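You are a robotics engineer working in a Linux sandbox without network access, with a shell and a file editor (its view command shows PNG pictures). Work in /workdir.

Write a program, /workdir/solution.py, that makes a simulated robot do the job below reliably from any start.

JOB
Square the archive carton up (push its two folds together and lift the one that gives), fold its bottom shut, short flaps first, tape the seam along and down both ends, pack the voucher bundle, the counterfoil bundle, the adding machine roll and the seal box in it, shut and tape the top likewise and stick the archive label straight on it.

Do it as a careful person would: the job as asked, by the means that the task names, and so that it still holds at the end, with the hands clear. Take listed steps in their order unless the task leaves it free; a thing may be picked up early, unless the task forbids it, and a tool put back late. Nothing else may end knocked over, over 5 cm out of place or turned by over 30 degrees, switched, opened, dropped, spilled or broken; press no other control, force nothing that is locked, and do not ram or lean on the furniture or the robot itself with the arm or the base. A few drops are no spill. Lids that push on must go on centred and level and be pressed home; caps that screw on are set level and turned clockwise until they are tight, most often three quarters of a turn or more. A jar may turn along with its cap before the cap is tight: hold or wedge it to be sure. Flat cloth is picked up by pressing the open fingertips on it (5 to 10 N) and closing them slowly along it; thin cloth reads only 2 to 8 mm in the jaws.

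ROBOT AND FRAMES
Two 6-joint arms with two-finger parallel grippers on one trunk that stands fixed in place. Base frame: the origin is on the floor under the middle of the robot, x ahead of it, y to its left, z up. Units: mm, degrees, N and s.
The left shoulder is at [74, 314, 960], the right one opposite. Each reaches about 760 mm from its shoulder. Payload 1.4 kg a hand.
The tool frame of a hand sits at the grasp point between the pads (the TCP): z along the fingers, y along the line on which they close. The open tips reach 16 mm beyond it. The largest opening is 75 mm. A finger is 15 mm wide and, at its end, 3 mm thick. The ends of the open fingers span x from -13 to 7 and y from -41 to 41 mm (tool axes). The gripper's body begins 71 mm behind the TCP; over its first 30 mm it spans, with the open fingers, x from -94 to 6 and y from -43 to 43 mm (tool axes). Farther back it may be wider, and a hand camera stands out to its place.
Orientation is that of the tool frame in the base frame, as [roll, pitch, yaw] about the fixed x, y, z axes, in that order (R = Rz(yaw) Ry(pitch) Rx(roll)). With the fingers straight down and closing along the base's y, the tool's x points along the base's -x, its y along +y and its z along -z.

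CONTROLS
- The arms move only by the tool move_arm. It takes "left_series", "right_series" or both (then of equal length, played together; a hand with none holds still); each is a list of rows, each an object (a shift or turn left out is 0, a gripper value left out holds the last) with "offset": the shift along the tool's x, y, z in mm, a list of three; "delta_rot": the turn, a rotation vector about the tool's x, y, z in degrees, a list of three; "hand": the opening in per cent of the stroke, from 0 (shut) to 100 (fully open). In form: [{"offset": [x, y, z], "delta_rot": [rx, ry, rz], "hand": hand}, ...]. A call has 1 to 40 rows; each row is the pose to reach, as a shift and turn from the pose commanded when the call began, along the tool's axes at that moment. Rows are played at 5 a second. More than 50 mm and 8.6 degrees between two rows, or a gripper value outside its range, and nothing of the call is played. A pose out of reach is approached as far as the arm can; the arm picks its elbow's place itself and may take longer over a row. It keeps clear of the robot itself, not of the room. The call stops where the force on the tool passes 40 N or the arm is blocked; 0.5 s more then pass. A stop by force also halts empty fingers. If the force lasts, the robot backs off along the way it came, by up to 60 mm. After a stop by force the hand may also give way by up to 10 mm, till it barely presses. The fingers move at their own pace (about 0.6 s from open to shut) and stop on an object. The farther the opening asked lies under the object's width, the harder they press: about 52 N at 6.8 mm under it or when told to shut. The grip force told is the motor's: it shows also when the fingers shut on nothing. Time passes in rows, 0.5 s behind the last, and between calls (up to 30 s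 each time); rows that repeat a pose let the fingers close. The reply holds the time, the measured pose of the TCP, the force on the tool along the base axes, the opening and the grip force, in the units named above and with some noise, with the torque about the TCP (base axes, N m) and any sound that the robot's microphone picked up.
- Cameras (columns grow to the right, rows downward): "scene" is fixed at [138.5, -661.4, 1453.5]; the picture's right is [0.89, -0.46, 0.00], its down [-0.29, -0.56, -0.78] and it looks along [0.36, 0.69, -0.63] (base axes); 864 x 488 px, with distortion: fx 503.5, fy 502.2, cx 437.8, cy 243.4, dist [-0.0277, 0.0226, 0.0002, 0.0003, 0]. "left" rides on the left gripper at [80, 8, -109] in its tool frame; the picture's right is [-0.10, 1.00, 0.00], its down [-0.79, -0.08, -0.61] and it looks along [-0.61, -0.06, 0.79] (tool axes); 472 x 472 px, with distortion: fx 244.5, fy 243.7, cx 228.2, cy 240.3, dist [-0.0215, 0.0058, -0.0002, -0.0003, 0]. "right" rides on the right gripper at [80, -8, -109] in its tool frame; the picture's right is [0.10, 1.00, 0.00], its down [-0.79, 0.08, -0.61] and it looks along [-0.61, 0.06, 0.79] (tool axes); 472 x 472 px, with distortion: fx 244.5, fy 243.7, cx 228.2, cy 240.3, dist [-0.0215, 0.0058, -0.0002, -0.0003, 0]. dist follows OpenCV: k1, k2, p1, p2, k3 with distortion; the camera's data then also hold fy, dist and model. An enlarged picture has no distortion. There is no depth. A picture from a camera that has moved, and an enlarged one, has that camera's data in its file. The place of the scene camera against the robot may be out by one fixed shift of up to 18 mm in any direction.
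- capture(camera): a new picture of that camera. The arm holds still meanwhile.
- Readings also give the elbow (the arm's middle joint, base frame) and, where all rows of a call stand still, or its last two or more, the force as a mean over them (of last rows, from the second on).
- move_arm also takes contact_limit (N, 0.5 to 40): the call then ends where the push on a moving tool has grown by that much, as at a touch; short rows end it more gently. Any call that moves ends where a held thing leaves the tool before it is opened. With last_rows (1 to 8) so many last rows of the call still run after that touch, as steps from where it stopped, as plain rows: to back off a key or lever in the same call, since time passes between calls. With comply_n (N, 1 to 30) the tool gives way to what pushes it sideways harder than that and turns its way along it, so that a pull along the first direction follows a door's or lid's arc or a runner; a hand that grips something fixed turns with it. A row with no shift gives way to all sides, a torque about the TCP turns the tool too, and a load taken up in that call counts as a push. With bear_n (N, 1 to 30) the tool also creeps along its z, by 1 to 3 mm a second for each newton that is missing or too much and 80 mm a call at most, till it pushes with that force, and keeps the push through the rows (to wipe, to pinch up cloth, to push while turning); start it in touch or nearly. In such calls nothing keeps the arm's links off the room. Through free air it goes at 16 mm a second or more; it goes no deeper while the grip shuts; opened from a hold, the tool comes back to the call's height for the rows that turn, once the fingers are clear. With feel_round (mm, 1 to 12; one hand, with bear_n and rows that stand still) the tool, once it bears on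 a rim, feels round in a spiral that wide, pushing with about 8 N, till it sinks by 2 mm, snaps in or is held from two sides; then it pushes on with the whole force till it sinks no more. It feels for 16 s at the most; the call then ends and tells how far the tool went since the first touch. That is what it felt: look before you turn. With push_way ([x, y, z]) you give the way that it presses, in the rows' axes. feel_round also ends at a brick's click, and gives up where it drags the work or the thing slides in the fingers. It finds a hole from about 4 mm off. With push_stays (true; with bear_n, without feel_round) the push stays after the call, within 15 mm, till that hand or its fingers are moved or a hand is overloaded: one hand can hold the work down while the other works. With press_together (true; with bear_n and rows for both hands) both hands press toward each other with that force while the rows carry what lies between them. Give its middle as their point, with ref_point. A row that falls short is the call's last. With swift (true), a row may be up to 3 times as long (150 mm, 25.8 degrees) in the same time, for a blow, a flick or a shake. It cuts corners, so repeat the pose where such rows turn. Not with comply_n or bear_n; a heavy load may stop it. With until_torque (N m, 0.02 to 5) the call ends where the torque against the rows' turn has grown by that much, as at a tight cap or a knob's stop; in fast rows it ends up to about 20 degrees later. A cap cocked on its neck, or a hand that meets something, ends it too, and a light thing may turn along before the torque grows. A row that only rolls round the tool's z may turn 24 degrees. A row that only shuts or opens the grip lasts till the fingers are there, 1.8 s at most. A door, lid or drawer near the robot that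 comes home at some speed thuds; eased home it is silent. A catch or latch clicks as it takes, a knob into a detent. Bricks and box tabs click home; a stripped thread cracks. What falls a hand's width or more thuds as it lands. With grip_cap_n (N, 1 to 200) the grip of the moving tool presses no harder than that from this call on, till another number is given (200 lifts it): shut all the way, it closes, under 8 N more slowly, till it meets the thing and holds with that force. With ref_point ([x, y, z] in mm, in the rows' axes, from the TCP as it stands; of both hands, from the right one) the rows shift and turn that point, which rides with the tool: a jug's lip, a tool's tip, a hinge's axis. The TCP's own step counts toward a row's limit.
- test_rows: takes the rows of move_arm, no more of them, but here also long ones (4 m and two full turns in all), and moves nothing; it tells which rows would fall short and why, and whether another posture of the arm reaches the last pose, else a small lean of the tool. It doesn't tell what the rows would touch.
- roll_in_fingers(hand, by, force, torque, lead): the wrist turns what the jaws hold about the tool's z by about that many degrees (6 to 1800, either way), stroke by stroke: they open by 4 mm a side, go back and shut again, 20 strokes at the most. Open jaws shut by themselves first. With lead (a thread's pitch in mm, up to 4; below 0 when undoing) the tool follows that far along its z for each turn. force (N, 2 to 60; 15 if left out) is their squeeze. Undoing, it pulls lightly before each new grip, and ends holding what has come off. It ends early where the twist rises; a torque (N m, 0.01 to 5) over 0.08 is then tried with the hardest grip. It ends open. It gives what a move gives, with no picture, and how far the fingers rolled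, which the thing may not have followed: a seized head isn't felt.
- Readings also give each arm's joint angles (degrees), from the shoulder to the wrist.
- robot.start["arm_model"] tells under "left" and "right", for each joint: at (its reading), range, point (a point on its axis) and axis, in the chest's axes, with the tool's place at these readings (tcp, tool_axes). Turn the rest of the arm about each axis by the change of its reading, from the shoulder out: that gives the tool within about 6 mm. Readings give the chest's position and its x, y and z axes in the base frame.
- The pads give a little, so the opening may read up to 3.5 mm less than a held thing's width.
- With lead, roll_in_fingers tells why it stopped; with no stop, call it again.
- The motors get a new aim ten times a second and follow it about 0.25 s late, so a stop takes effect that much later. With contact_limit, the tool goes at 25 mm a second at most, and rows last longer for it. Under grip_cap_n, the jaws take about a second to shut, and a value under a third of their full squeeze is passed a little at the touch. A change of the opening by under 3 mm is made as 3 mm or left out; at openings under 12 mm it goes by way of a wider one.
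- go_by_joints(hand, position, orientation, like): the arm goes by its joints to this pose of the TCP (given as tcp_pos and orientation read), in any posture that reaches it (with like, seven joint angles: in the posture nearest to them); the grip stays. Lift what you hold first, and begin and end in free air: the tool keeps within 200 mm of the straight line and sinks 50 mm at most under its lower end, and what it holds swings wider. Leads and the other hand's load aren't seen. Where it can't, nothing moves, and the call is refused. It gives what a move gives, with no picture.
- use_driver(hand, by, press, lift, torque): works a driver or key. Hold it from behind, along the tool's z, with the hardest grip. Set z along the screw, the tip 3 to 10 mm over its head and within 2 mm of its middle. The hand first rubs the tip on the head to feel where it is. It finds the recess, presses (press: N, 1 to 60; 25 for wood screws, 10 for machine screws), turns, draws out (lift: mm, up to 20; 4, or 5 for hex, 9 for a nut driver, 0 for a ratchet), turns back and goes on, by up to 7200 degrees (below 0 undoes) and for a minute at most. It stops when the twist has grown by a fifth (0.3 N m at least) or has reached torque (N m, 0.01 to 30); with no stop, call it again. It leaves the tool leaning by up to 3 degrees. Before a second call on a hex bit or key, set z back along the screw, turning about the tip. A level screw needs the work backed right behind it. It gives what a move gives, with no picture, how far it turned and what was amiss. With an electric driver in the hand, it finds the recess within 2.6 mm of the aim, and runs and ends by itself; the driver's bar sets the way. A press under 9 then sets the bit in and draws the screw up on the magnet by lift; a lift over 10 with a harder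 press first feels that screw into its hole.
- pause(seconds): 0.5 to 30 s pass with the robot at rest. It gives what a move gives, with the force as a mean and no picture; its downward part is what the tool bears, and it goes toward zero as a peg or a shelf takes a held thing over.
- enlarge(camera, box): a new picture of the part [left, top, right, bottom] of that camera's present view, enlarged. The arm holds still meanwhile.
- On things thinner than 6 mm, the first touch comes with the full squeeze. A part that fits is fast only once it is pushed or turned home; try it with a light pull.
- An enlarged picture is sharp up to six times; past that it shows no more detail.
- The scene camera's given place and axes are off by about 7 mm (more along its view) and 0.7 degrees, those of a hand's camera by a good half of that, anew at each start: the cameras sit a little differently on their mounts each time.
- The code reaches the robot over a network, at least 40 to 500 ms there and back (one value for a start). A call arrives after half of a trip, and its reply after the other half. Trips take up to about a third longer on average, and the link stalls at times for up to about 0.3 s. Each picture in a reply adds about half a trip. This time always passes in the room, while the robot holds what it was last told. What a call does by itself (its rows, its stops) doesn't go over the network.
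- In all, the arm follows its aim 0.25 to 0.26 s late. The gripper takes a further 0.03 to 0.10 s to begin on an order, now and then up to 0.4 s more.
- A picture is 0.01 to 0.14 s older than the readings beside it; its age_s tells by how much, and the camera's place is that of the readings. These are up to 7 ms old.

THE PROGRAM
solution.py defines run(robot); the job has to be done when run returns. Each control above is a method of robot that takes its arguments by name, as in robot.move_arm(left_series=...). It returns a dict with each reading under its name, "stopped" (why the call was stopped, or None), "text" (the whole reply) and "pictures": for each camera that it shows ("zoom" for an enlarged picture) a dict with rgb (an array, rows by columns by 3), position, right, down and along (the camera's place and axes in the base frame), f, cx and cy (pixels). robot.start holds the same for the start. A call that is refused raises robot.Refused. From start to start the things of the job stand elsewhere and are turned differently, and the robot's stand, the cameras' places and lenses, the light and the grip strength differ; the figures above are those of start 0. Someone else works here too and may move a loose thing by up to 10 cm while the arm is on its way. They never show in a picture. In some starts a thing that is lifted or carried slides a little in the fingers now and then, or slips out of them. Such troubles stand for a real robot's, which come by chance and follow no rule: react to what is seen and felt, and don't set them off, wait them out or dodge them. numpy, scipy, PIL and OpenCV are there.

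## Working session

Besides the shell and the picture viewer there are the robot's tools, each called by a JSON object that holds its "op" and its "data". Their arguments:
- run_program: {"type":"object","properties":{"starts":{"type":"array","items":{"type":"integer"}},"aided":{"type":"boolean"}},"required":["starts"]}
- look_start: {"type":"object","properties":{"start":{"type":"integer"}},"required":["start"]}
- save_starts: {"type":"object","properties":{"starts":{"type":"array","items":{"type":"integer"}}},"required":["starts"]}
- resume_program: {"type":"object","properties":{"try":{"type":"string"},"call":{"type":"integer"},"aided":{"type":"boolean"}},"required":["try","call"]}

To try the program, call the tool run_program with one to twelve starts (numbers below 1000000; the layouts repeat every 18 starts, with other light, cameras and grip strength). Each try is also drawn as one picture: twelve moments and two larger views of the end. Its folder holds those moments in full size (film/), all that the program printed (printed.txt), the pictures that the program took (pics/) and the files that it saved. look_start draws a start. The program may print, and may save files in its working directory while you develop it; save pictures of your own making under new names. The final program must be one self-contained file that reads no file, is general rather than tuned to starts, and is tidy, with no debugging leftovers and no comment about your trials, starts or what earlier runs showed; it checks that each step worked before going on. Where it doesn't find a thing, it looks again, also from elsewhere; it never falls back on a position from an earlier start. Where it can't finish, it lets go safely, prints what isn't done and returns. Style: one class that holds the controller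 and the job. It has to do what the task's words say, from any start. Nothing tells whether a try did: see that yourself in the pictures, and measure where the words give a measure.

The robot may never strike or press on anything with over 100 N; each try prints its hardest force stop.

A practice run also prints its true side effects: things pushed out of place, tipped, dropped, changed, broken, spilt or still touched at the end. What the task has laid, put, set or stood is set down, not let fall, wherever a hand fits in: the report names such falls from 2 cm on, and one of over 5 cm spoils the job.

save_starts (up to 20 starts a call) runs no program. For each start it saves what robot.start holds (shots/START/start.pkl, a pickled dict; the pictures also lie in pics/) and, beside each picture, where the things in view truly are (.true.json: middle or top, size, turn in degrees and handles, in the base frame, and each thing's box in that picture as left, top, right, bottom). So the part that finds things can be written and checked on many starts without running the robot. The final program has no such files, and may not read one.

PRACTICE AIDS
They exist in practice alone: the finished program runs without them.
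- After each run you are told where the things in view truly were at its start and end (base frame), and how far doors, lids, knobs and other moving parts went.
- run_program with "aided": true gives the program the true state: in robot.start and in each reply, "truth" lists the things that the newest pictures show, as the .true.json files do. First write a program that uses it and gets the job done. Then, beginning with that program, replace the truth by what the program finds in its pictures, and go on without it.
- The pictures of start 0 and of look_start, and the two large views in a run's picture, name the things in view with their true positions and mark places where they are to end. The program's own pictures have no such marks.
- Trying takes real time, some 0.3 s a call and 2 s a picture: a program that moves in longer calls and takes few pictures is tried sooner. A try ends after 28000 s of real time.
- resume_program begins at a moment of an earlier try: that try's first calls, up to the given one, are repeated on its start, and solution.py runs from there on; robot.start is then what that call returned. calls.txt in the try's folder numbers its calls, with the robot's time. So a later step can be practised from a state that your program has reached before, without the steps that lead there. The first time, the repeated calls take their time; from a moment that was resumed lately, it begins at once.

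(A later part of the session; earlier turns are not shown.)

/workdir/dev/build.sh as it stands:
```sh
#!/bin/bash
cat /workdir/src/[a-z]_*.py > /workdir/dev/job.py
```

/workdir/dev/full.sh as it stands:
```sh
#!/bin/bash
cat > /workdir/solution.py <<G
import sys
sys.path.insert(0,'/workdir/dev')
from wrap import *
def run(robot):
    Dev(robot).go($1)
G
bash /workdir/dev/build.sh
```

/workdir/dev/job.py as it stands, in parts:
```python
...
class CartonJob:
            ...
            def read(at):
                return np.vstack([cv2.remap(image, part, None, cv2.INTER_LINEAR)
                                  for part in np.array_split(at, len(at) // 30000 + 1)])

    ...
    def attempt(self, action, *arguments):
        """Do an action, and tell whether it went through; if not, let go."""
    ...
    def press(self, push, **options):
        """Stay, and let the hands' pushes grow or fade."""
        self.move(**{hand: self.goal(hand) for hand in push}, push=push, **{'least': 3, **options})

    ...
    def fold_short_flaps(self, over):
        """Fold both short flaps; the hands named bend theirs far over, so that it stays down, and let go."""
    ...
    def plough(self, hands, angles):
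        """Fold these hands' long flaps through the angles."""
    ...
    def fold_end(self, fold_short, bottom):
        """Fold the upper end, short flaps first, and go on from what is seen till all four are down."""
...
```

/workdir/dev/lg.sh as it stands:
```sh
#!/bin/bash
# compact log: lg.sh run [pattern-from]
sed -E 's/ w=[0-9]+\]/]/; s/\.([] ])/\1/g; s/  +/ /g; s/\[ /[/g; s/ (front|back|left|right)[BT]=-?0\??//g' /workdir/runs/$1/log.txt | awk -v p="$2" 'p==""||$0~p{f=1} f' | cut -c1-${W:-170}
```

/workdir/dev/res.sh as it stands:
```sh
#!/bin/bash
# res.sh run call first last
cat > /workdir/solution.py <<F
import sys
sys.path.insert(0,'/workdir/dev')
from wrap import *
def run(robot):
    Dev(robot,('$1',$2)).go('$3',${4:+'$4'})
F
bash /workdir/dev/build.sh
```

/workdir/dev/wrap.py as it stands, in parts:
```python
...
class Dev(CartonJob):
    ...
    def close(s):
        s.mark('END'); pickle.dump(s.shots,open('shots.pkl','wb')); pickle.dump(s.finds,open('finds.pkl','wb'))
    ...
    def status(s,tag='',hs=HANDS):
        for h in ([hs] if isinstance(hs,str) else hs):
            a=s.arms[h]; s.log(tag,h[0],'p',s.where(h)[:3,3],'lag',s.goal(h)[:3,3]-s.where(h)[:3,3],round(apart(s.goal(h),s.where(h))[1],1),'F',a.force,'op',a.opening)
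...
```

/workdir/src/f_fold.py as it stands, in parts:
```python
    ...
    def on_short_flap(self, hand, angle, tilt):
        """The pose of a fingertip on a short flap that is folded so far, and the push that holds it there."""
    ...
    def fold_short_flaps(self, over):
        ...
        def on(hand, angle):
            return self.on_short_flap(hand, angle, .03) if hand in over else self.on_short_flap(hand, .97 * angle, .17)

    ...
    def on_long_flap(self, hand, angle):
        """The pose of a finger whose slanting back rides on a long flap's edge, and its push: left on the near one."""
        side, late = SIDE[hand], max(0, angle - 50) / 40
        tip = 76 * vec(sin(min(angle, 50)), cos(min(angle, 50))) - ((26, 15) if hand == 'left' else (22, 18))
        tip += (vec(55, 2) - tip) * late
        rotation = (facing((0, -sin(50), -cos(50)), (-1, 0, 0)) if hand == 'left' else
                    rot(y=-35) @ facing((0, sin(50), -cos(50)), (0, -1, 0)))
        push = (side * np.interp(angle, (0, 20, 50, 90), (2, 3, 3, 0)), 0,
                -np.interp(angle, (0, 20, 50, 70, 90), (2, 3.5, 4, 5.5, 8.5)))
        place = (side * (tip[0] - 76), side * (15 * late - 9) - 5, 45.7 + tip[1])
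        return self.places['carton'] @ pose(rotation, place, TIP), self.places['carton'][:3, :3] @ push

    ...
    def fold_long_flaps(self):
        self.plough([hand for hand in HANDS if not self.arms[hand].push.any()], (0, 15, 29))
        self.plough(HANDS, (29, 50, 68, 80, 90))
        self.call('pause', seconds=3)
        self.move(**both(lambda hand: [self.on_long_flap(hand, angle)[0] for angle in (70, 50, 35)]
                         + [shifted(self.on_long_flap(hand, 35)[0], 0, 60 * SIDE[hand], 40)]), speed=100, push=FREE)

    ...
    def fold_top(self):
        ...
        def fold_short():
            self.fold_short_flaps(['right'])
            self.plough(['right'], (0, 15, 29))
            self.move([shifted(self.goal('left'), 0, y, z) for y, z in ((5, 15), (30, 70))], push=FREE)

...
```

View /workdir/sheet.png

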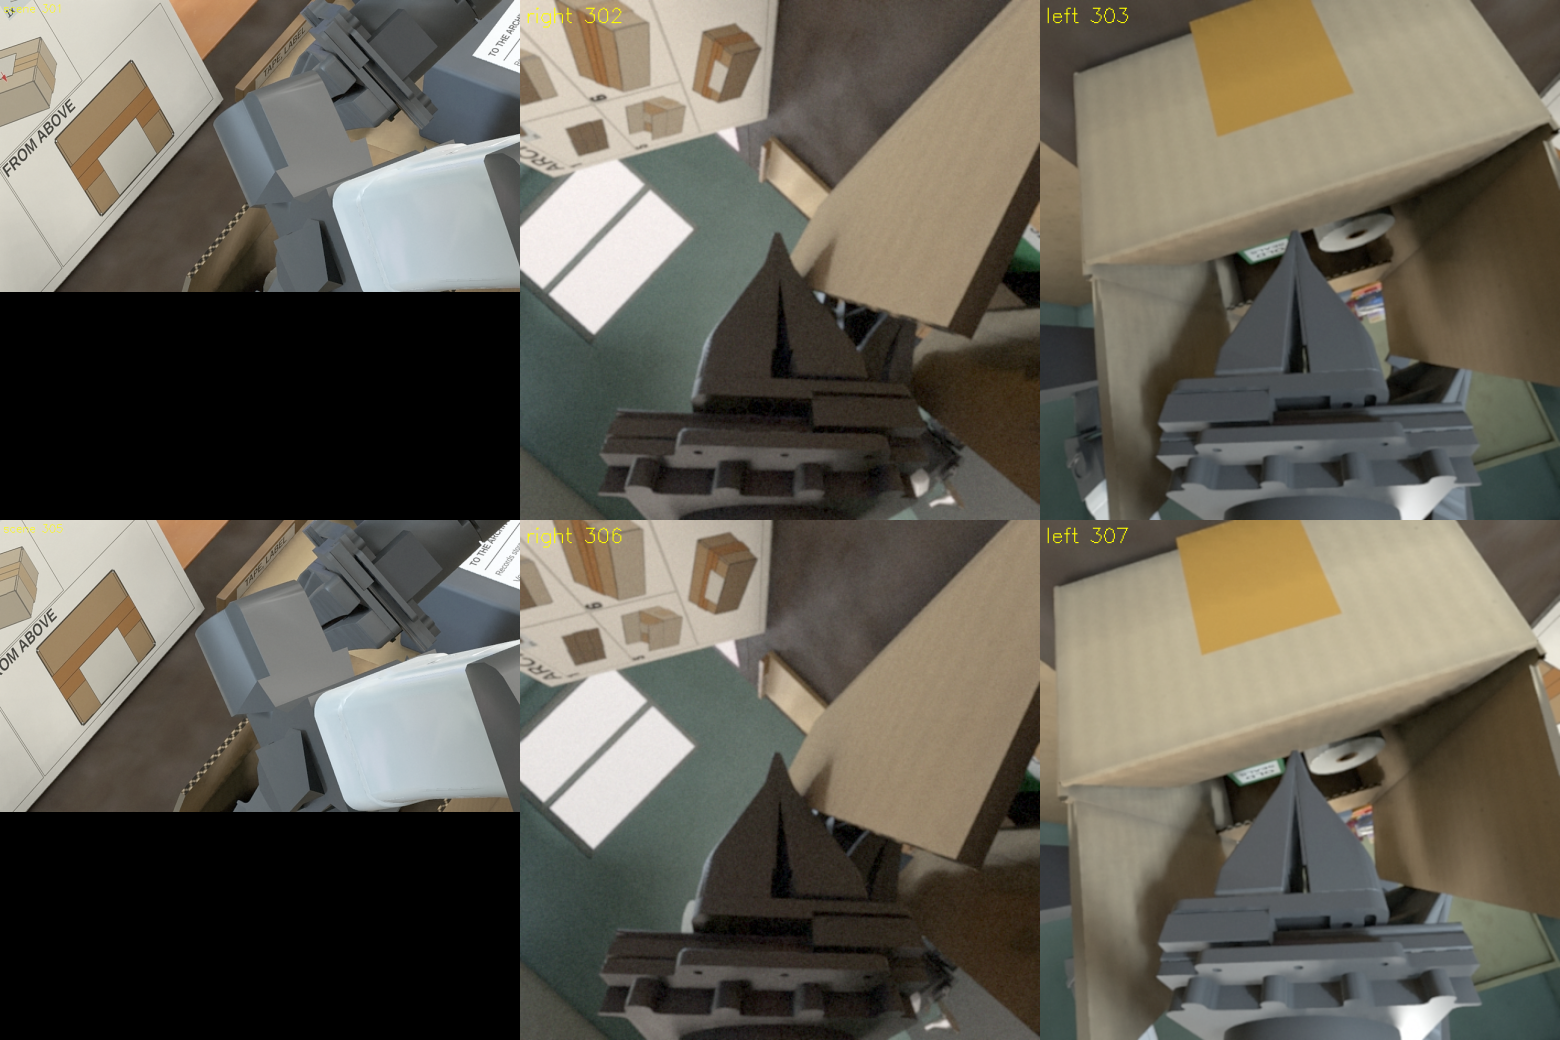

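```bash
cd /workdir; cat > solution.py <<'E'
import sys
sys.path.insert(0,'/workdir/dev')
from wrap import *
def run(robot):
    s=Dev(robot,('085_start60',287))
    try:
        s.fold_short_flaps(['right']); s.status('held','left')
        s.plough(['right'],(0,15)); s.status('15','left')
        s.press({'left':s.arms['left'].push+(3.5,0,0)})
        for a in ((15,22),(22,29),(29,40),(40,50)):
            s.attempt(s.plough,['right'],a); s.status(str(a),'left')
    finally: s.close()
E
```

```text
(no output)
```

{"op": "resume_program", "data": {"try": "085_start60", "call": 287, "aided": true}}

```text
start 60: the program ran to its end; ended at 642 s after 18 calls; force stops 0; side effects: archive carton left top is still touched; archive carton front top is still touched; picture: runs/089_start60/film.png
truly, at the start (base frame, mm): archive carton middle [480.0, 90.0, 752.0], turned -90.0 degrees; voucher bundle middle [393.0, 320.0, 776.0], turned -90.0 degrees; archive carton inside top [440.0, 90.0, 828.0], turned -90.0 degrees; counterfoil bundle middle [591.0, 320.0, 774.0], turned -90.0 degrees; adding machine roll middle [492.0, 364.0, 781.0], turned -90.0 degrees; seal box middle [492.0, 276.0, 777.0], turned -90.0 degrees; archive label middle [413.0, -300.0, 837.0], turned -90.0 degrees; label feeder middle [439.0, -300.0, 799.0], turned -90.0 degrees; tape board middle [495.0, -370.0, 764.0], turned -90.0 degrees; red tape gun middle [559.0, -372.0, 791.0], turned -90.0 degrees; archive carton right bottom flap middle [400.0, -95.0, 754.0], turned to -0.0 degrees (shut 90.0, open 0.0); archive carton back bottom flap middle [396.0, -60.0, 761.0], turned to 0.0 degrees (shut 90.0, open 0.0); archive carton right wall middle [480.0,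 -95.0, 754.0], turned to 2.0 degrees (shut 90.0, open 0.0); goods board middle [495.0, 320.0, 764.0], turned -90.0 degrees; archive carton back wall middle [480.0, -60.0, 761.0], turned to 178.0 degrees (shut 90.0, open 0.0)
truly, at the end (base frame, mm): archive carton middle [510.0, -29.0, 797.0], turned -90.0 degrees; counterfoil bundle middle [408.0, -17.0, 768.0], turned -90.0 degrees; adding machine roll middle [470.0, -20.0, 804.0], turned 94.0 degrees; seal box middle [407.0, -24.0, 795.0], turned -178.0 degrees; archive label middle [413.0, -300.0, 837.0], turned -90.0 degrees; archive carton left top flap middle [435.0, 43.0, 831.0], turned to 102.6 degrees (shut 90.0, open 0.0); archive carton front top flap middle [481.0, -29.0, 868.0], turned to 49.5 degrees (shut 90.0, open 0.0); archive carton left wall middle [433.0, 80.0, 797.0], turned to 87.4 degrees (shut 90.0, open 0.0); archive carton right top flap middle [432.0, -106.0, 839.0], turned to 90.8 degrees (shut 90.0, open 0.0); archive carton back top flap middle [357.0, -35.0, 881.0], turned to 0.3 degrees (shut 90.0, open 0.0); archive carton back wall middle [356.0, -35.0, 797.0], turned to 92.6 degrees (shut 90.0, open 0.0); archive carton right wall middle [433.0, -144.0, 797.0], turned to 87.4 degrees (shut 90.0, open 0.0); archive carton right bottom flap middle [432.0, -106.0, 756.0], turned to 89.9 degrees (shut 90.0, open 0.0); stationery drawer middle [464.0, 50.0, 637.0], slid to 0.0 (shut 0.0, open 270.0); carton leaflet middle [745.0, 0.0, 883.0], turned -90.0 degrees; label feeder middle [439.0, -300.0, 799.0], turned -90.0 degrees
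truly, parts that move: archive carton right bottom flap turns from 90 (shut) to 0 (open) degrees: -0 at the start, -0 to 90 on the way, 89.9 at the end; archive carton back bottom flap turns from 90 (shut) to 0 (open) degrees: 0 at the start, 0 to 0 on the way, 0 at the end; archive carton right wall turns from 90 (shut) to 0 (open) degrees: 2 at the start, 2 to 87.4 on the way, 87.4 at the end; archive carton back wall turns from 90 (shut) to 0 (open) degrees: 178 at the start, 92.6 to 178 on the way, 92.6 at the end; archive carton left top flap turns from 90 (shut) to 0 (open) degrees: -1.3 at the start, -1.3 to 105.8 on the way, 102.6 at the end; archive carton right top flap turns from 90 (shut) to 0 (open) degrees: -0 at the start, -0 to 160.2 on the way, 90.8 at the end; archive carton back top flap turns from 90 (shut) to 0 (open) degrees: 1.2 at the start, 0.3 to 1.2 on the way, 0.3 at the end; archive carton left wall turns from 90 (shut) to 0 (open) degrees: 87.4 at the start, 87.4 to 87.4 on the way, 87.4 at the end
```

```bash
cd /workdir; W=200 bash dev/lg.sh 089_start60 held | sed -E 's/(back|front|left|right)[BW]=[0-9?]+ ?//g'
```

```text
[297 t=629] held l p [427.5 31.9 845.4] lag [4.4 -5.1 10 ] 1.8 F [0 -0.1 2.2] op 0.0
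[299 t=634] plough:1233 r p[533 -37 915] lag[-2 -0 -6] F[1 0 2] o0
[299 t=634] carton [511.0, -29.0, 797.0] -90.0 90 299 leftT=105 rightT=90 
[300 t=636] plough:1236 r p[514 -36 914] lag[-3 -2 -8] F[5 -0 3] o0
[300 t=636] carton [510.0, -29.0, 797.0] -90.0 90 300 frontT=12 leftT=105 rightT=90 
[300 t=636] 15 l p [427.5 31.9 845.4] lag [4.4 -5.1 10 ] 1.8 F [0.6 -0.6 2 ] op 0.0
[301 t=637] run:9 l p[441 35 848] lag[-9 -8 8] F[-2 -0 2] o0
[301 t=637] carton [510.0, -29.0, 797.0] -90.0 90 301 frontT=12 leftT=102 rightT=90 
[302 t=638] plough:1236 r p[510 -37 913] lag[-8 -1 -10] F[4 -0 4] o0
[302 t=638] carton [510.0, -29.0, 797.0] -90.0 90 302 frontT=15 leftT=102 rightT=90 
[302 t=638] (15, 22) l p [440.7 35 847.8] lag [-8.9 -8.2 7.5] 2.5 F [-1.4 -0.3 1.5] op 0.0
[303 t=640] plough:1236 r p[504 -37 911] lag[-11 -1 -13] F[4 -0 6] o0
[303 t=640] carton [510.0, -29.0, 797.0] -90.0 90 303 frontT=19 leftT=102 rightT=90 
[303 t=640] (22, 29) l p [440.7 35 847.8] lag [-8.9 -8.2 7.5] 2.5 F [-0.6 -0.5 2.6] op 0.0
[304 t=641] plough:1236 r p[491 -36 906] lag[-10 -2 -15] F[3 -2 8] o0
[304 t=641] carton [510.0, -29.0, 797.0] -90.0 90 304 frontT=30 leftT=102 rightT=90 
[304 t=641] (29, 40) l p [440.7 35 847.8] lag [-8.9 -8.2 7.5] 2.5 F [-0.9 0.1 2 ] op 0.0
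[305 t=642] plough:1236 r p[473 -36 890] lag[-1 -3 -9] F[-0 -1 7] o0
[305 t=642] carton [510.0, -29.0, 797.0] -90.0 90 305 frontT=49 leftT=102 rightT=90 
[305 t=642] (40, 50) l p [440.7 35 847.8] lag [-8.9 -8.2 7.5] 2.5 F [-0.6 -1.2 2.7] op 0.0
[305 t=642] MARK END
```

```bash
cd /workdir; python - <<'E'
p='src/f_fold.py'; s=open(p).read()
s=s.replace("(2, 3.5, 4, 5.5, 8.5)","(2, 5.5, 4.5, 5.5, 8.5)")
s=s.replace("""push.any()], (0, 15, 29))
        self.plough(HANDS, (29, 50, 68, 80, 90))""","""push.any()], (0, 15, 32, 50))
        self.plough(HANDS, (50, 68, 80, 90))""")
s=s.replace("""            self.plough(['right'], (0, 15, 29))
""","""            self.press({'left': self.arms['left'].push + (2.5, 0, 0)})
            self.plough(['right'], (0, 15, 32, 50))
""")
s=s.replace("self.on_short_flap(hand, .97 * angle, .17)","self.on_short_flap(hand, .97 * angle, .12)")
open(p,'w').write(s)
E
bash dev/res.sh 085_start60 287 fold_top fold_top
```

```text
(no output)
```

{"op": "resume_program", "data": {"try": "085_start60", "call": 287, "aided": true}}

```text
start 60: the program ran to its end; ended at 677 s after 32 calls; force stops 0; side effects: none; picture: runs/090_start60/film.png
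truly, at the start (base frame, mm): archive carton middle [480.0, 90.0, 752.0], turned -90.0 degrees; voucher bundle middle [393.0, 320.0, 776.0], turned -90.0 degrees; archive carton inside top [440.0, 90.0, 828.0], turned -90.0 degrees; counterfoil bundle middle [591.0, 320.0, 774.0], turned -90.0 degrees; adding machine roll middle [492.0, 364.0, 781.0], turned -90.0 degrees; seal box middle [492.0, 276.0, 777.0], turned -90.0 degrees; archive label middle [413.0, -300.0, 837.0], turned -90.0 degrees; label feeder middle [439.0, -300.0, 799.0], turned -90.0 degrees; tape board middle [495.0, -370.0, 764.0], turned -90.0 degrees; red tape gun middle [559.0, -372.0, 791.0], turned -90.0 degrees; archive carton right bottom flap middle [400.0, -95.0, 754.0], turned to -0.0 degrees (shut 90.0, open 0.0); archive carton back bottom flap middle [396.0, -60.0, 761.0], turned to 0.0 degrees (shut 90.0, open 0.0); archive carton right wall middle [480.0, -95.0, 754.0], turned to 2.0 degrees (shut 90.0, open 0.0); goods board middle [495.0, 320.0, 764.0], turned -90.0 degrees; archive carton back wall middle [480.0, -60.0, 761.0], turned to 178.0 degrees (shut 90.0, open 0.0)
truly, at the end (base frame, mm): archive carton middle [511.0, -29.0, 797.0], turned -90.0 degrees; voucher bundle middle [469.0, -16.0, 771.0], turned 92.0 degrees; counterfoil bundle middle [409.0, -18.0, 768.0], turned -89.0 degrees; adding machine roll middle [471.0, -20.0, 804.0], turned 95.0 degrees; archive label middle [413.0, -300.0, 837.0], turned -90.0 degrees; label feeder middle [439.0, -300.0, 799.0], turned -90.0 degrees; tape board middle [495.0, -370.0, 764.0], turned -90.0 degrees; goods board middle [495.0, 320.0, 764.0], turned -90.0 degrees; red tape gun middle [558.0, -370.0, 791.0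], turned -90.0 degrees; archive carton right wall middle [434.0, -144.0, 797.0], turned to 87.4 degrees (shut 90.0, open 0.0); archive carton right top flap middle [433.0, -106.0, 839.0], turned to 90.9 degrees (shut 90.0, open 0.0); archive carton right bottom flap middle [433.0, -106.0, 756.0], turned to 89.8 degrees (shut 90.0, open 0.0); archive carton left wall middle [433.0, 79.0, 797.0], turned to 87.4 degrees (shut 90.0, open 0.0); archive carton back top flap middle [387.0, -36.0, 867.0], turned to 51.4 degrees (shut 90.0, open 0.0); archive carton left top flap middle [435.0, 41.0, 840.0], turned to 88.7 degrees (shut 90.0, open 0.0); archive carton back wall middle [357.0, -36.0, 797.0], turned to 92.6 degrees (shut 90.0, open 0.0)
truly, parts that move: archive carton right bottom flap turns from 90 (shut) to 0 (open) degrees: -0 at the start, -0 to 90 on the way, 89.8 at the end; archive carton back bottom flap turns from 90 (shut) to 0 (open) degrees: 0 at the start, 0 to 0 on the way, 0 at the end; archive carton right wall turns from 90 (shut) to 0 (open) degrees: 2 at the start, 2 to 87.4 on the way, 87.4 at the end; archive carton back wall turns from 90 (shut) to 0 (open) degrees: 178 at the start, 92.6 to 178 on the way, 92.6 at the end; archive carton left top flap turns from 90 (shut) to 0 (open) degrees: -1.3 at the start, -1.3 to 105.4 on the way, 88.7 at the end; archive carton right top flap turns from 90 (shut) to 0 (open) degrees: -0 at the start, -0 to 160.5 on the way, 90.9 at the end; archive carton back top flap turns from 90 (shut) to 0 (open) degrees: 1.2 at the start, 0.3 to 90.3 on the way, 51.4 at the end; archive carton left wall turns from 90 (shut) to 0 (open) degrees: 87.4 at the start, 87.4 to 87.4 on the way, 87.4 at the end
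```

```bash
cd /workdir; W=200 bash dev/lg.sh 090_start60 '^.297' | sed -E 's/(back|front|left|right)[BW]=[0-9?]+ ?//g'
```

```text
[297 t=630] fold_short_flaps:1215 r p[436 -156 936] lag[0 -0 4] F[-1 0 -1] o0
[297 t=630] carton [511.0, -29.0, 797.0] -90.0 90 297 leftT=105 rightT=90 
[298 t=631] fold_short:1269 l p[438 32 845] lag[-5 -5 11] F[-2 1 2] o0
[298 t=631] carton [511.0, -29.0, 797.0] -90.0 90 298 leftT=105 rightT=90 
[300 t=636] plough:1233 r p[533 -38 915] lag[-3 -0 -7] F[1 0 2] o0
[300 t=636] carton [511.0, -29.0, 797.0] -90.0 90 300 leftT=105 rightT=90 
[301 t=637] plough:1236 r p[513 -37 913] lag[-3 -1 -7] F[4 -0 6] o0
[301 t=637] carton [511.0, -29.0, 797.0] -90.0 90 301 frontT=13 leftT=105 rightT=90 
[302 t=639] plough:1236 r p[498 -38 907] lag[-8 -0 -10] F[3 -1 8] o0
[302 t=639] carton [511.0, -29.0, 797.0] -90.0 90 302 frontT=26 leftT=104 rightT=90 
[303 t=640] plough:1236 r p[470 -37 885] lag[3 -1 -4] F[-2 -2 8] o0
[303 t=640] carton [511.0, -29.0, 797.0] -90.0 90 303 frontT=53 leftT=105 rightT=90 
[304 t=642] fold_short:1271 l p[433 57 922] lag[-0 0 4] F[-2 -0 -1] o0
[304 t=642] carton [511.0, -29.0, 797.0] -90.0 90 304 frontT=55 leftT=88 rightT=90 
[306 t=648] plough:1233 l p[334 -38 920] lag[2 1 -7] F[-2 1 1] o0
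[306 t=648] carton [511.0, -29.0, 797.0] -90.0 90 306 backT=1 frontT=56 leftT=88 rightT=90 
[307 t=649] plough:1236 l p[355 -37 914] lag[0 -0 -4] F[-7 2 6] o0
[307 t=649] carton [511.0, -29.0, 797.0] -90.0 90 307 backT=17 frontT=56 leftT=88 rightT=90 
[308 t=651] plough:1236 l p[380 -36 902] lag[-4 -0 -0] F[-4 -0 4] o0
[308 t=651] carton [511.0, -29.0, 797.0] -90.0 90 308 backT=38 frontT=56 leftT=88 rightT=90 
[309 t=653] plough:1236 l p[396 -37 884] lag[-2 1 2] F[-2 -1 3] o0
[309 t=653] carton [511.0, -29.0, 797.0] -90.0 90 309 backT=56 frontT=56 leftT=88 rightT=90 
[310 t=654] plough:1236 l p[399 -35 879] lag[5 6 -8] F[-5 -1 6] o0 r p[467 -40 878] lag[-3 -5 -9] F[2 2 6] o0
[310 t=654] carton [511.0, -29.0, 797.0] -90.0 90 310 backT=61 frontT=60 leftT=88 rightT=90 
[311 t=655] plough:1236 l p[404 -33 865] lag[7 8 -3] F[-2 -2 5] o0 r p[464 -42 870] lag[-5 -8 -10] F[3 2 6] o0
[311 t=655] carton [511.0, -29.0, 797.0] -90.0 90 311 backT=78 frontT=69 leftT=89 rightT=90 
[312 t=656] plough:1236 l p[407 -27 856] lag[10 6 -2] F[-2 -3 7] o0 r p[456 -49 854] lag[-3 -5 -2] F[2 2 6] o0
[312 t=656] carton [511.0, -29.0, 797.0] -90.0 90 312 backT=90 frontT=90 leftT=90 rightT=90 
[314 t=663] fold_long_flaps:1245 l p[379 23 937] lag[-0 1 3] F[1 0 -1] o0 r p[486 -99 931] lag[1 1 4] F[2 0 -1] o0
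[314 t=663] carton [511.0, -29.0, 797.0] -90.0 90 314 backT=51 frontT=51 leftT=88 rightT=90 
[318 t=666] score 0.49 0 from guess [0.5 0.5]
[318 t=666] FOUND carton 0 [437.1 -32.6 797.3] 0.3 err [2.1 -3.6] 0.3 age 0
[318 t=666] carton [511.0, -29.0, 797.0] -90.0 90 318 backT=51 frontT=51 leftT=88 rightT=90 
[319 t=676] MARK END
```

```bash
cd /workdir
bash dev/full.sh; cd /tmp; mkdir -p dry; cd dry; python /workdir/dev/dry2.py 3 2>&1 | tail -12 | cut -c1-250
```

```text
3 t 706 cpu 28 flat [459.  68.] work [440. -30.] push_folds r hits tape 0 | upend turn r 9 | take_gun r hits tape 5 | lay_tape r hits carton 18 | put_back r hits desk 14 | put_back r hits tape 26 | take_good l hits goods 3 | stow l hits desk 9 | stow
```

{"op": "run_program", "data": {"starts": [75,77,80,81,82,83,85,86,88,89], "aided": true}}

```text
start 75: the program ran to its end; ended at 1003 s after 557 calls; force stops 0; side effects: none; picture: runs/091_start75/film.png
truly, at the start (base frame, mm): archive carton middle [383.0, 58.0, 752.0], turned -88.0 degrees; voucher bundle middle [343.0, 342.0, 776.0], turned -94.0 degrees; archive carton inside top [343.0, 57.0, 828.0], turned -88.0 degrees; counterfoil bundle middle [541.0, 328.0, 774.0], turned -94.0 degrees; adding machine roll middle [445.0, 379.0, 781.0], turned -94.0 degrees; seal box middle [439.0, 291.0, 777.0], turned -94.0 degrees; archive label middle [358.0, -317.0, 837.0], turned -90.0 degrees; archive carton back bottom flap middle [305.0, -95.0, 761.0], turned to 0.0 degrees (shut 90.0, open 0.0); archive carton front bottom flap middle [299.0, 55.0, 752.0], turned to 0.0 degrees (shut 90.0, open 0.0); archive carton left bottom flap middle [302.0, 90.0, 758.0], turned to 0.0 degrees (shut 90.0, open 0.0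); archive carton back wall middle [389.0, -91.0, 761.0], turned to 178.0 degrees (shut 90.0, open 0.0); archive carton left wall middle [381.0, 94.0, 758.0], turned to 2.0 degrees (shut 90.0, open 0.0); archive carton back top flap middle [472.0, -88.0, 761.0], turned to 0.0 degrees (shut 90.0, open 0.0); archive carton front top flap middle [467.0, 62.0, 752.0], turned to 0.0 degrees (shut 90.0, open 0.0); archive carton left top flap middle [461.0, 97.0, 758.0], turned to 0.0 degrees (shut 90.0, open 0.0); label feeder middle [384.0, -317.0, 799.0], turned -90.0 degrees
truly, at the end (base frame, mm): archive carton middle [520.0, -34.0, 797.0], turned -93.0 degrees; counterfoil bundle middle [418.0, -19.0, 768.0], turned 88.0 degrees; archive label middle [440.0, -29.0, 845.0], turned -2.0 degrees; label feeder middle [384.0, -317.0, 799.0], turned -90.0 degrees; tape board middle [440.0, -387.0, 764.0], turned -90.0 degrees; goods board middle [445.0, 335.0, 764.0], turned -94.0 degrees; red tape gun middle [500.0, -403.0, 791.0], turned -89.0 degrees; archive carton right wall middle [438.0, -145.0, 797.0], turned to 87.4 degrees (shut 90.0, open 0.0); archive carton right top flap middle [438.0, -107.0, 839.0], turned to 90.0 degrees (shut 90.0, open 0.0); archive carton left wall middle [448.0, 78.0, 797.0], turned to 87.4 degrees (shut 90.0, open 0.0); archive carton back top flap middle [405.0, -35.0, 843.0], turned to 90.3 degrees (shut 90.0, open 0.0); archive carton left top flap middle [448.0, 40.0, 839.0], turned to 89.9 degrees (shut 90.0, open 0.0); archive carton back wall middle [366.0, -33.0, 797.0], turned to 92.6 degrees (shut 90.0, open 0.0); archive carton front top flap middle [482.0, -32.0, 843.0], turned to 90.2 degrees (shut 90.0, open 0.0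); index card middle [710.0, 370.0, 751.0], turned -87.0 degrees
truly, parts that move: archive carton back bottom flap turns from 90 (shut) to 0 (open) degrees: 0 at the start, -8.1 to 90.3 on the way, 90 at the end; archive carton front bottom flap turns from 90 (shut) to 0 (open) degrees: 0 at the start, 0 to 90.4 on the way, 90 at the end; archive carton left bottom flap turns from 90 (shut) to 0 (open) degrees: 0 at the start, 0 to 160.7 on the way, 89.7 at the end; archive carton back wall turns from 90 (shut) to 0 (open) degrees: 178 at the start, 45 to 178 on the way, 92.6 at the end; archive carton left wall turns from 90 (shut) to 0 (open) degrees: 2 at the start, 2 to 135 on the way, 87.4 at the end; archive carton back top flap turns from 90 (shut) to 0 (open) degrees: 0 at the start, -0.2 to 90.3 on the way, 90.3 at the end; archive carton front top flap turns from 90 (shut) to 0 (open) degrees: 0 at the start, -6.9 to 90.3 on the way, 90.2 at the end; archive carton left top flap turns from 90 (shut) to 0 (open) degrees: 0 at the start, -0.9 to 104.2 on the way, 89.9 at the end
Trouble: stopped in row 17 (left hand): the held thing left the tool; the commanded pose is now the measured one
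Trouble: stopped in row 4 (left hand): the held thing left the tool; the commanded pose is now the measured one

start 77: the program ran to its end; ended at 943 s after 457 calls; force stops 0; side effects: none; picture: runs/091_start77/film.png
truly, at the start (base frame, mm): archive carton middle [445.0, -49.0, 752.0], turned -86.0 degrees; voucher bundle middle [656.0, 263.0, 776.0], turned 100.0 degrees; archive carton inside top [405.0, -51.0, 828.0], turned -86.0 degrees; counterfoil bundle middle [460.0, 230.0, 774.0], turned 100.0 degrees; adding machine roll middle [565.0, 203.0, 781.0], turned 100.0 degrees; seal box middle [551.0, 290.0, 777.0], turned 100.0 degrees; archive label middle [402.0, -422.0, 837.0], turned -88.0 degrees; label feeder middle [428.0, -421.0, 799.0], turned -88.0 degrees; tape board middle [486.0, -489.0, 764.0], turned -88.0 degrees; archive carton right bottom flap middle [378.0, -239.0, 754.0], turned to -0.0 degrees (shut 90.0, open 0.0); red tape gun middle [550.0, -489.0, 791.0], turned -88.0 degrees; archive carton back bottom flap middle [372.0, -204.0, 761.0], turned to 0.0 degrees (shut 90.0, open 0.0); archive carton back wall middle [455.0, -198.0, 761.0], turned to 178.0 degrees (shut 90.0, open 0.0)
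truly, at the end (base frame, mm): archive carton middle [523.0, -28.0, 797.0], turned -91.0 degrees; archive label middle [443.0, -27.0, 845.0], turned 0.0 degrees; label feeder middle [428.0, -421.0, 799.0], turned -88.0 degrees; tape board middle [486.0, -489.0, 764.0], turned -88.0 degrees; archive carton right wall middle [444.0, -142.0, 797.0], turned to 87.4 degrees (shut 90.0, open 0.0); red tape gun middle [553.0, -491.0, 791.0], turned -89.0 degrees; archive carton right top flap middle [443.0, -104.0, 839.0], turned to 89.9 degrees (shut 90.0, open 0.0); goods board middle [555.0, 246.0, 764.0], turned 100.0 degrees; archive carton left wall middle [448.0, 82.0, 797.0], turned to 87.4 degrees (shut 90.0, open 0.0); archive carton back top flap middle [408.0, -33.0, 843.0], turned to 90.3 degrees (shut 90.0, open 0.0); archive carton left top flap middle [449.0, 44.0, 839.0], turned to 89.9 degrees (shut 90.0, open 0.0); archive carton back wall middle [369.0, -32.0, 797.0], turned to 92.6 degrees (shut 90.0, open 0.0); archive carton front top flap middle [485.0, -28.0, 843.0], turned to 90.2 degrees (shut 90.0, open 0.0); archive carton left bottom flap middle [449.0, 44.0, 755.0], turned to 89.7 degrees (shut 90.0, open 0.0)
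truly, parts that move: archive carton right bottom flap turns from 90 (shut) to 0 (open) degrees: -0 at the start, -0 to 160.9 on the way, 89.7 at the end; archive carton back bottom flap turns from 90 (shut) to 0 (open) degrees: 0 at the start, -6.6 to 90.4 on the way, 90 at the end; archive carton back wall turns from 90 (shut) to 0 (open) degrees: 178 at the start, 45 to 178 on the way, 92.6 at the end; archive carton front bottom flap turns from 90 (shut) to 0 (open) degrees: 0 at the start, 0 to 90.3 on the way, 90 at the end; archive carton left bottom flap turns from 90 (shut) to 0 (open) degrees: 0 at the start, 0 to 160.6 on the way, 89.7 at the end; archive carton left wall turns from 90 (shut) to 0 (open) degrees: 2 at the start, 2 to 135 on the way, 87.4 at the end; archive carton back top flap turns from 90 (shut) to 0 (open) degrees: 0 at the start, 0 to 90.3 on the way, 90.3 at the end; archive carton right wall turns from 90 (shut) to 0 (open) degrees: 2 at the start, 2 to 135 on the way, 87.4 at the end

start 80: the program ran to its end; ended at 783 s after 441 calls; force stops 0; side effects: none; picture: runs/091_start80/film.png
truly, at the start (base frame, mm): archive carton middle [485.0, -51.0, 752.0], turned -92.0 degrees; voucher bundle middle [398.0, 175.0, 776.0], turned -91.0 degrees; archive carton inside top [445.0, -50.0, 828.0], turned -92.0 degrees; counterfoil bundle middle [596.0, 170.0, 774.0], turned -91.0 degrees; adding machine roll middle [498.0, 216.0, 781.0], turned -91.0 degrees; seal box middle [496.0, 128.0, 777.0], turned -91.0 degrees; archive label middle [398.0, -497.0, 837.0], turned -87.0 degrees; archive carton back bottom flap middle [396.0, -199.0, 761.0], turned to 0.0 degrees (shut 90.0, open 0.0); archive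 carton front bottom flap middle [401.0, -49.0, 752.0], turned to 0.0 degrees (shut 90.0, open 0.0); archive carton left bottom flap middle [406.0, -14.0, 758.0], turned to 0.0 degrees (shut 90.0, open 0.0); archive carton back wall middle [480.0, -201.0, 761.0], turned to 178.0 degrees (shut 90.0, open 0.0); archive carton left wall middle [486.0, -16.0, 758.0], turned to 2.0 degrees (shut 90.0, open 0.0); archive carton back top flap middle [564.0, -204.0, 761.0], turned to 0.0 degrees (shut 90.0, open 0.0); archive carton front top flap middle [568.0, -54.0, 752.0], turned to 0.0 degrees (shut 90.0, open 0.0); archive carton left top flap middle [566.0, -19.0, 758.0], turned to 0.0 degrees (shut 90.0, open 0.0); label feeder middle [424.0, -495.0, 799.0], turned -87.0 degrees
truly, at the end (base frame, mm): archive carton middle [520.0, -59.0, 797.0], turned -91.0 degrees; archive label middle [442.0, -60.0, 845.0], turned -1.0 degrees; label feeder middle [424.0, -495.0, 799.0], turned -87.0 degrees; archive carton right wall middle [441.0, -173.0, 797.0], turned to 87.4 degrees (shut 90.0, open 0.0); archive carton right top flap middle [440.0, -134.0, 839.0], turned to 90.7 degrees (shut 90.0, open 0.0); tape board middle [484.0, -562.0, 764.0], turned -87.0 degrees; goods board middle [500.0, 172.0, 764.0], turned -91.0 degrees; red tape gun middle [546.0, -560.0, 791.0], turned -88.0 degrees; archive carton back top flap middle [404.0, -63.0, 843.0], turned to 90.3 degrees (shut 90.0, open 0.0); archive carton back wall middle [366.0, -62.0, 797.0], turned to 92.6 degrees (shut 90.0, open 0.0); archive carton front top flap middle [482.0, -58.0, 843.0], turned to 90.2 degrees (shut 90.0, open 0.0); archive carton left wall middle [445.0, 51.0, 797.0], turned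 to 87.4 degrees (shut 90.0, open 0.0); archive carton left top flap middle [446.0, 13.0, 839.0], turned to 89.9 degrees (shut 90.0, open 0.0); archive carton left bottom flap middle [446.0, 13.0, 755.0], turned to 89.7 degrees (shut 90.0, open 0.0); stationery drawer middle [464.0, -100.0, 637.0], slid to 0.0 (shut 0.0, open 270.0)
truly, parts that move: archive carton back bottom flap turns from 90 (shut) to 0 (open) degrees: 0 at the start, -6.6 to 90.3 on the way, 90 at the end; archive carton front bottom flap turns from 90 (shut) to 0 (open) degrees: 0 at the start, -3.5 to 90.4 on the way, 90 at the end; archive carton left bottom flap turns from 90 (shut) to 0 (open) degrees: 0 at the start, 0 to 162.8 on the way, 89.7 at the end; archive carton back wall turns from 90 (shut) to 0 (open) degrees: 178 at the start, 45 to 178 on the way, 92.6 at the end; archive carton left wall turns from 90 (shut) to 0 (open) degrees: 2 at the start, 2 to 135 on the way, 87.4 at the end; archive carton back top flap turns from 90 (shut) to 0 (open) degrees: 0 at the start, -0.2 to 90.3 on the way, 90.3 at the end; archive carton front top flap turns from 90 (shut) to 0 (open) degrees: 0 at the start, -6.2 to 90.3 on the way, 90.2 at the end; archive carton left top flap turns from 90 (shut) to 0 (open) degrees: 0 at the start, -1.3 to 105.8 on the way, 89.9 at the end

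start 81: the program ran to its end; ended at 695 s after 408 calls; force stops 0; side effects: none; picture: runs/091_start81/film.png
truly, at the start (base frame, mm): archive carton middle [482.0, 27.0, 752.0], turned -82.0 degrees; voucher bundle middle [595.0, 279.0, 776.0], turned 76.0 degrees; archive carton inside top [443.0, 21.0, 828.0], turned -82.0 degrees; counterfoil bundle middle [404.0, 328.0, 774.0], turned 76.0 degrees; adding machine roll middle [488.0, 261.0, 781.0], turned 76.0 degrees; seal box middle [510.0, 346.0, 777.0], turned 76.0 degrees; archive label middle [413.0, -350.0, 837.0], turned -90.0 degrees; archive carton front bottom flap middle [399.0, 14.0, 752.0], turned to 0.0 degrees (shut 90.0, open 0.0); archive carton left bottom flap middle [398.0, 50.0, 758.0], turned to 0.0 degrees (shut 90.0, open 0.0); archive carton back bottom flap middle [421.0, -134.0, 761.0], turned to 0.0 degrees (shut 90.0, open 0.0); archive carton left wall middle [477.0, 61.0, 758.0], turned to 2.0 degrees (shut 90.0, open 0.0); archive carton back wall middle [504.0, -122.0, 761.0], turned to 178.0 degrees (shut 90.0, open 0.0); archive carton left top flap middle [556.0, 73.0, 758.0], turned to 0.0 degrees (shut 90.0, open 0.0); archive carton front top flap middle [565.0, 39.0, 752.0], turned to 0.0 degrees (shut 90.0, open 0.0); archive carton back top flap middle [587.0, -109.0, 761.0], turned to 0.0 degrees (shut 90.0, open 0.0); label feeder middle [439.0, -350.0, 799.0], turned -90.0 degrees
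truly, at the end (base frame, mm): archive carton inside top [672.0, -162.0, 867.0], turned -155.0 degrees; archive label middle [413.0, -351.0, 837.0], turned -91.0 degrees; archive carton back top flap middle [576.0, -243.0, 869.0], turned to 40.6 degrees (shut 90.0, open 0.0); label feeder middle [439.0, -351.0, 799.0], turned -91.0 degrees; archive carton back wall middle [586.0, -165.0, 866.0], turned to 92.5 degrees (shut 90.0, open 0.0); archive carton left top flap middle [643.0, -235.0, 941.0], turned to 88.2 degrees (shut 90.0, open 0.0); archive carton left wall middle [662.0, -195.0, 977.0], turned to 87.5 degrees (shut 90.0, open 0.0); goods board middle [496.0, 304.0, 764.0], turned 76.0 degrees; archive carton back bottom flap middle [640.0, -140.0, 862.0], turned to 90.1 degrees (shut 90.0, open 0.0); archive carton left bottom flap middle [679.0, -159.0, 937.0], turned to 89.8 degrees (shut 90.0, open 0.0); archive carton front top flap middle [674.0, -294.0, 870.0], turned to 29.8 degrees (shut 90.0, open 0.0); tape board middle [494.0, -422.0, 764.0], turned -91.0 degrees; red tape gun middle [554.0, -427.0, 791.0], turned -91.0 degrees; archive carton front bottom flap middle [710.0, -173.0, 865.0], turned to 90.0 degrees (shut 90.0, open 0.0); stationery drawer middle [464.0, 0.0, 637.0], slid to 0.0 (shut 0.0, open 270.0)
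truly, parts that move: archive carton front bottom flap turns from 90 (shut) to 0 (open) degrees: 0 at the start, 0 to 90.3 on the way, 90 at the end; archive carton left bottom flap turns from 90 (shut) to 0 (open) degrees: 0 at the start, 0 to 160.1 on the way, 89.8 at the end; archive carton back bottom flap turns from 90 (shut) to 0 (open) degrees: 0 at the start, -7.6 to 90.3 on the way, 90.1 at the end; archive carton left wall turns from 90 (shut) to 0 (open) degrees: 2 at the start, 2 to 135 on the way, 87.5 at the end; archive carton back wall turns from 90 (shut) to 0 (open) degrees: 178 at the start, 45 to 178 on the way, 92.5 at the end; archive carton left top flap turns from 90 (shut) to 0 (open) degrees: 0 at the start, -1.3 to 100.8 on the way, 88.2 at the end; archive carton front top flap turns from 90 (shut) to 0 (open) degrees: 0 at the start, -7.3 to 90.3 on the way, 29.8 at the end; archive carton back top flap turns from 90 (shut) to 0 (open) degrees: 0 at the start, -0.2 to 90.3 on the way, 40.6 at the end
FAIL in tape_top RuntimeError('the carton is not to be seen')

start 82: the program ran to its end; ended at 765 s after 440 calls; force stops 0; side effects: none; picture: runs/091_start82/film.png
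truly, at the start (base frame, mm): archive carton middle [453.0, 31.0, 752.0], turned -98.0 degrees; voucher bundle middle [382.0, 305.0, 776.0], turned -89.0 degrees; archive carton inside top [413.0, 37.0, 828.0], turned -98.0 degrees; counterfoil bundle middle [580.0, 308.0, 774.0], turned -89.0 degrees; adding machine roll middle [480.0, 350.0, 781.0], turned -89.0 degrees; seal box middle [482.0, 262.0, 777.0], turned -89.0 degrees; archive label middle [394.0, -400.0, 837.0], turned -90.0 degrees; archive carton back bottom flap middle [348.0, -105.0, 761.0], turned to 0.0 degrees (shut 90.0, open 0.0); archive carton right bottom flap middle [346.0, -141.0, 754.0], turned to -0.0 degrees (shut 90.0, open 0.0); archive carton front bottom flap middle [370.0, 43.0, 752.0], turned to 0.0 degrees (shut 90.0, open 0.0); archive carton left bottom flap middle [379.0, 77.0, 758.0], turned to 0.0 degrees (shut 90.0, open 0.0); archive carton back wall middle [431.0, -117.0, 761.0], turned to 178.0 degrees (shut 90.0, open 0.0); archive carton right wall middle [425.0, -152.0, 754.0], turned to 2.0 degrees (shut 90.0, open 0.0); archive carton left wall middle [458.0, 66.0, 758.0], turned to 2.0 degrees (shut 90.0, open 0.0); archive carton back top flap middle [514.0, -130.0, 761.0], turned to 0.0 degrees (shut 90.0, open 0.0); archive carton right top flap middle [505.0, -164.0, 754.0], turned to -0.0 degrees (shut 90.0, open 0.0)
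truly, at the end (base frame, mm): archive carton middle [529.0, -34.0, 797.0], turned -92.0 degrees; archive label middle [447.0, -30.0, 845.0], turned -1.0 degrees; label feeder middle [421.0, -400.0, 799.0], turned -90.0 degrees; goods board middle [484.0, 306.0, 764.0], turned -89.0 degrees; tape board middle [477.0, -470.0, 764.0], turned -90.0 degrees; red tape gun middle [540.0, -475.0, 791.0], turned -89.0 degrees; archive carton right wall middle [448.0, -147.0, 797.0], turned to 88.0 degrees (shut 90.0, open 0.0); archive carton right top flap middle [449.0, -108.0, 839.0], turned to 89.9 degrees (shut 90.0, open 0.0); archive carton left wall middle [455.0, 77.0, 797.0], turned to 88.0 degrees (shut 90.0, open 0.0); archive carton back top flap middle [413.0, -36.0, 843.0], turned to 90.2 degrees (shut 90.0, open 0.0); archive carton left top flap middle [455.0, 39.0, 839.0], turned to 89.9 degrees (shut 90.0, open 0.0); archive carton back wall middle [375.0, -35.0, 797.0], turned to 92.0 degrees (shut 90.0, open 0.0); archive carton front top flap middle [490.0, -33.0, 843.0], turned to 90.1 degrees (shut 90.0, open 0.0)
truly, parts that move: archive carton back bottom flap turns from 90 (shut) to 0 (open) degrees: 0 at the start, -7.8 to 90.3 on the way, 90 at the end; archive carton right bottom flap turns from 90 (shut) to 0 (open) degrees: -0 at the start, -0 to 158.5 on the way, 89.7 at the end; archive carton front bottom flap turns from 90 (shut) to 0 (open) degrees: 0 at the start, 0 to 90.3 on the way, 90 at the end; archive carton left bottom flap turns from 90 (shut) to 0 (open) degrees: 0 at the start, 0 to 160.9 on the way, 89.7 at the end; archive carton back wall turns from 90 (shut) to 0 (open) degrees: 178 at the start, 45 to 178 on the way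, 92 at the end; archive carton right wall turns from 90 (shut) to 0 (open) degrees: 2 at the start, 2 to 135 on the way, 88 at the end; archive carton left wall turns from 90 (shut) to 0 (open) degrees: 2 at the start, 2 to 135 on the way, 88 at the end; archive carton back top flap turns from 90 (shut) to 0 (open) degrees: 0 at the start, -0.1 to 90.3 on the way, 90.2 at the end

start 83: the program ran to its end; ended at 892 s after 454 calls; force stops 0; side effects: none; picture: runs/091_start83/film.png
truly, at the start (base frame, mm): archive carton middle [474.0, 48.0, 752.0], turned -84.0 degrees; voucher bundle middle [412.0, 263.0, 776.0], turned -82.0 degrees; archive carton inside top [435.0, 44.0, 828.0], turned -84.0 degrees; counterfoil bundle middle [608.0, 289.0, 774.0], turned -82.0 degrees; adding machine roll middle [504.0, 320.0, 781.0], turned -82.0 degrees; seal box middle [516.0, 233.0, 777.0], turned -82.0 degrees; archive label middle [394.0, -375.0, 837.0], turned -90.0 degrees; archive carton front bottom flap middle [391.0, 39.0, 752.0], turned to 0.0 degrees (shut 90.0, open 0.0); archive carton back bottom flap middle [407.0, -110.0, 761.0], turned to 0.0 degrees (shut 90.0, open 0.0); archive carton left bottom flap middle [391.0, 74.0, 758.0], turned to 0.0 degrees (shut 90.0, open 0.0); archive carton right bottom flap middle [415.0, -144.0, 754.0], turned to -0.0 degrees (shut 90.0, open 0.0); archive carton back wall middle [490.0, -101.0, 761.0], turned to 178.0 degrees (shut 90.0, open 0.0); archive carton left wall middle [470.0, 83.0, 758.0], turned to 2.0 degrees (shut 90.0, open 0.0); archive carton front top flap middle [557.0, 57.0, 752.0], turned to 0.0 degrees (shut 90.0, open 0.0); archive carton back top flap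 middle [574.0, -92.0, 761.0], turned to 0.0 degrees (shut 90.0, open 0.0); archive carton left top flap middle [550.0, 92.0, 758.0], turned to 0.0 degrees (shut 90.0, open 0.0)
truly, at the end (base frame, mm): archive carton middle [525.0, -36.0, 797.0], turned -93.0 degrees; counterfoil bundle middle [425.0, -20.0, 768.0], turned 86.0 degrees; archive label middle [446.0, -34.0, 845.0], turned -2.0 degrees; label feeder middle [421.0, -375.0, 799.0], turned -90.0 degrees; tape board middle [477.0, -445.0, 764.0], turned -90.0 degrees; goods board middle [513.0, 277.0, 764.0], turned -82.0 degrees; red tape gun middle [541.0, -454.0, 791.0], turned -90.0 degrees; archive carton right wall middle [443.0, -147.0, 797.0], turned to 87.5 degrees (shut 90.0, open 0.0); archive carton right top flap middle [443.0, -108.0, 839.0], turned to 89.9 degrees (shut 90.0, open 0.0); archive carton left wall middle [454.0, 77.0, 797.0], turned to 87.5 degrees (shut 90.0, open 0.0); archive carton back top flap middle [410.0, -36.0, 843.0], turned to 90.2 degrees (shut 90.0, open 0.0); archive carton left top flap middle [454.0, 39.0, 839.0], turned to 89.9 degrees (shut 90.0, open 0.0); archive carton back wall middle [372.0, -34.0, 797.0], turned to 92.5 degrees (shut 90.0, open 0.0); archive carton front top flap middle [487.0, -34.0, 843.0], turned to 90.1 degrees (shut 90.0, open 0.0)
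truly, parts that move: archive carton front bottom flap turns from 90 (shut) to 0 (open) degrees: 0 at the start, 0 to 90.3 on the way, 90 at the end; archive carton back bottom flap turns from 90 (shut) to 0 (open) degrees: 0 at the start, -7.2 to 90.3 on the way, 90 at the end; archive carton left bottom flap turns from 90 (shut) to 0 (open) degrees: 0 at the start, 0 to 160.6 on the way, 89.7 at the end; archive carton right bottom flap turns from 90 (shut) to 0 (open) degrees: -0 at the start, -0 to 160.5 on the way, 89.7 at the end; archive carton back wall turns from 90 (shut) to 0 (open) degrees: 178 at the start, 45 to 178 on the way, 92.5 at the end; archive carton left wall turns from 90 (shut) to 0 (open) degrees: 2 at the start, 2 to 135 on the way, 87.5 at the end; archive carton front top flap turns from 90 (shut) to 0 (open) degrees: 0 at the start, -7 to 90.3 on the way, 90.1 at the end; archive carton back top flap turns from 90 (shut) to 0 (open) degrees: 0 at the start, 0 to 90.3 on the way, 90.2 at the end
Trouble: stopped in row 4 (left hand): the held thing left the tool; the commanded pose is now the measured one

start 85: the program ran to its end; ended at 733 s after 358 calls; force stops 0; side effects: none; picture: runs/091_start85/film.png
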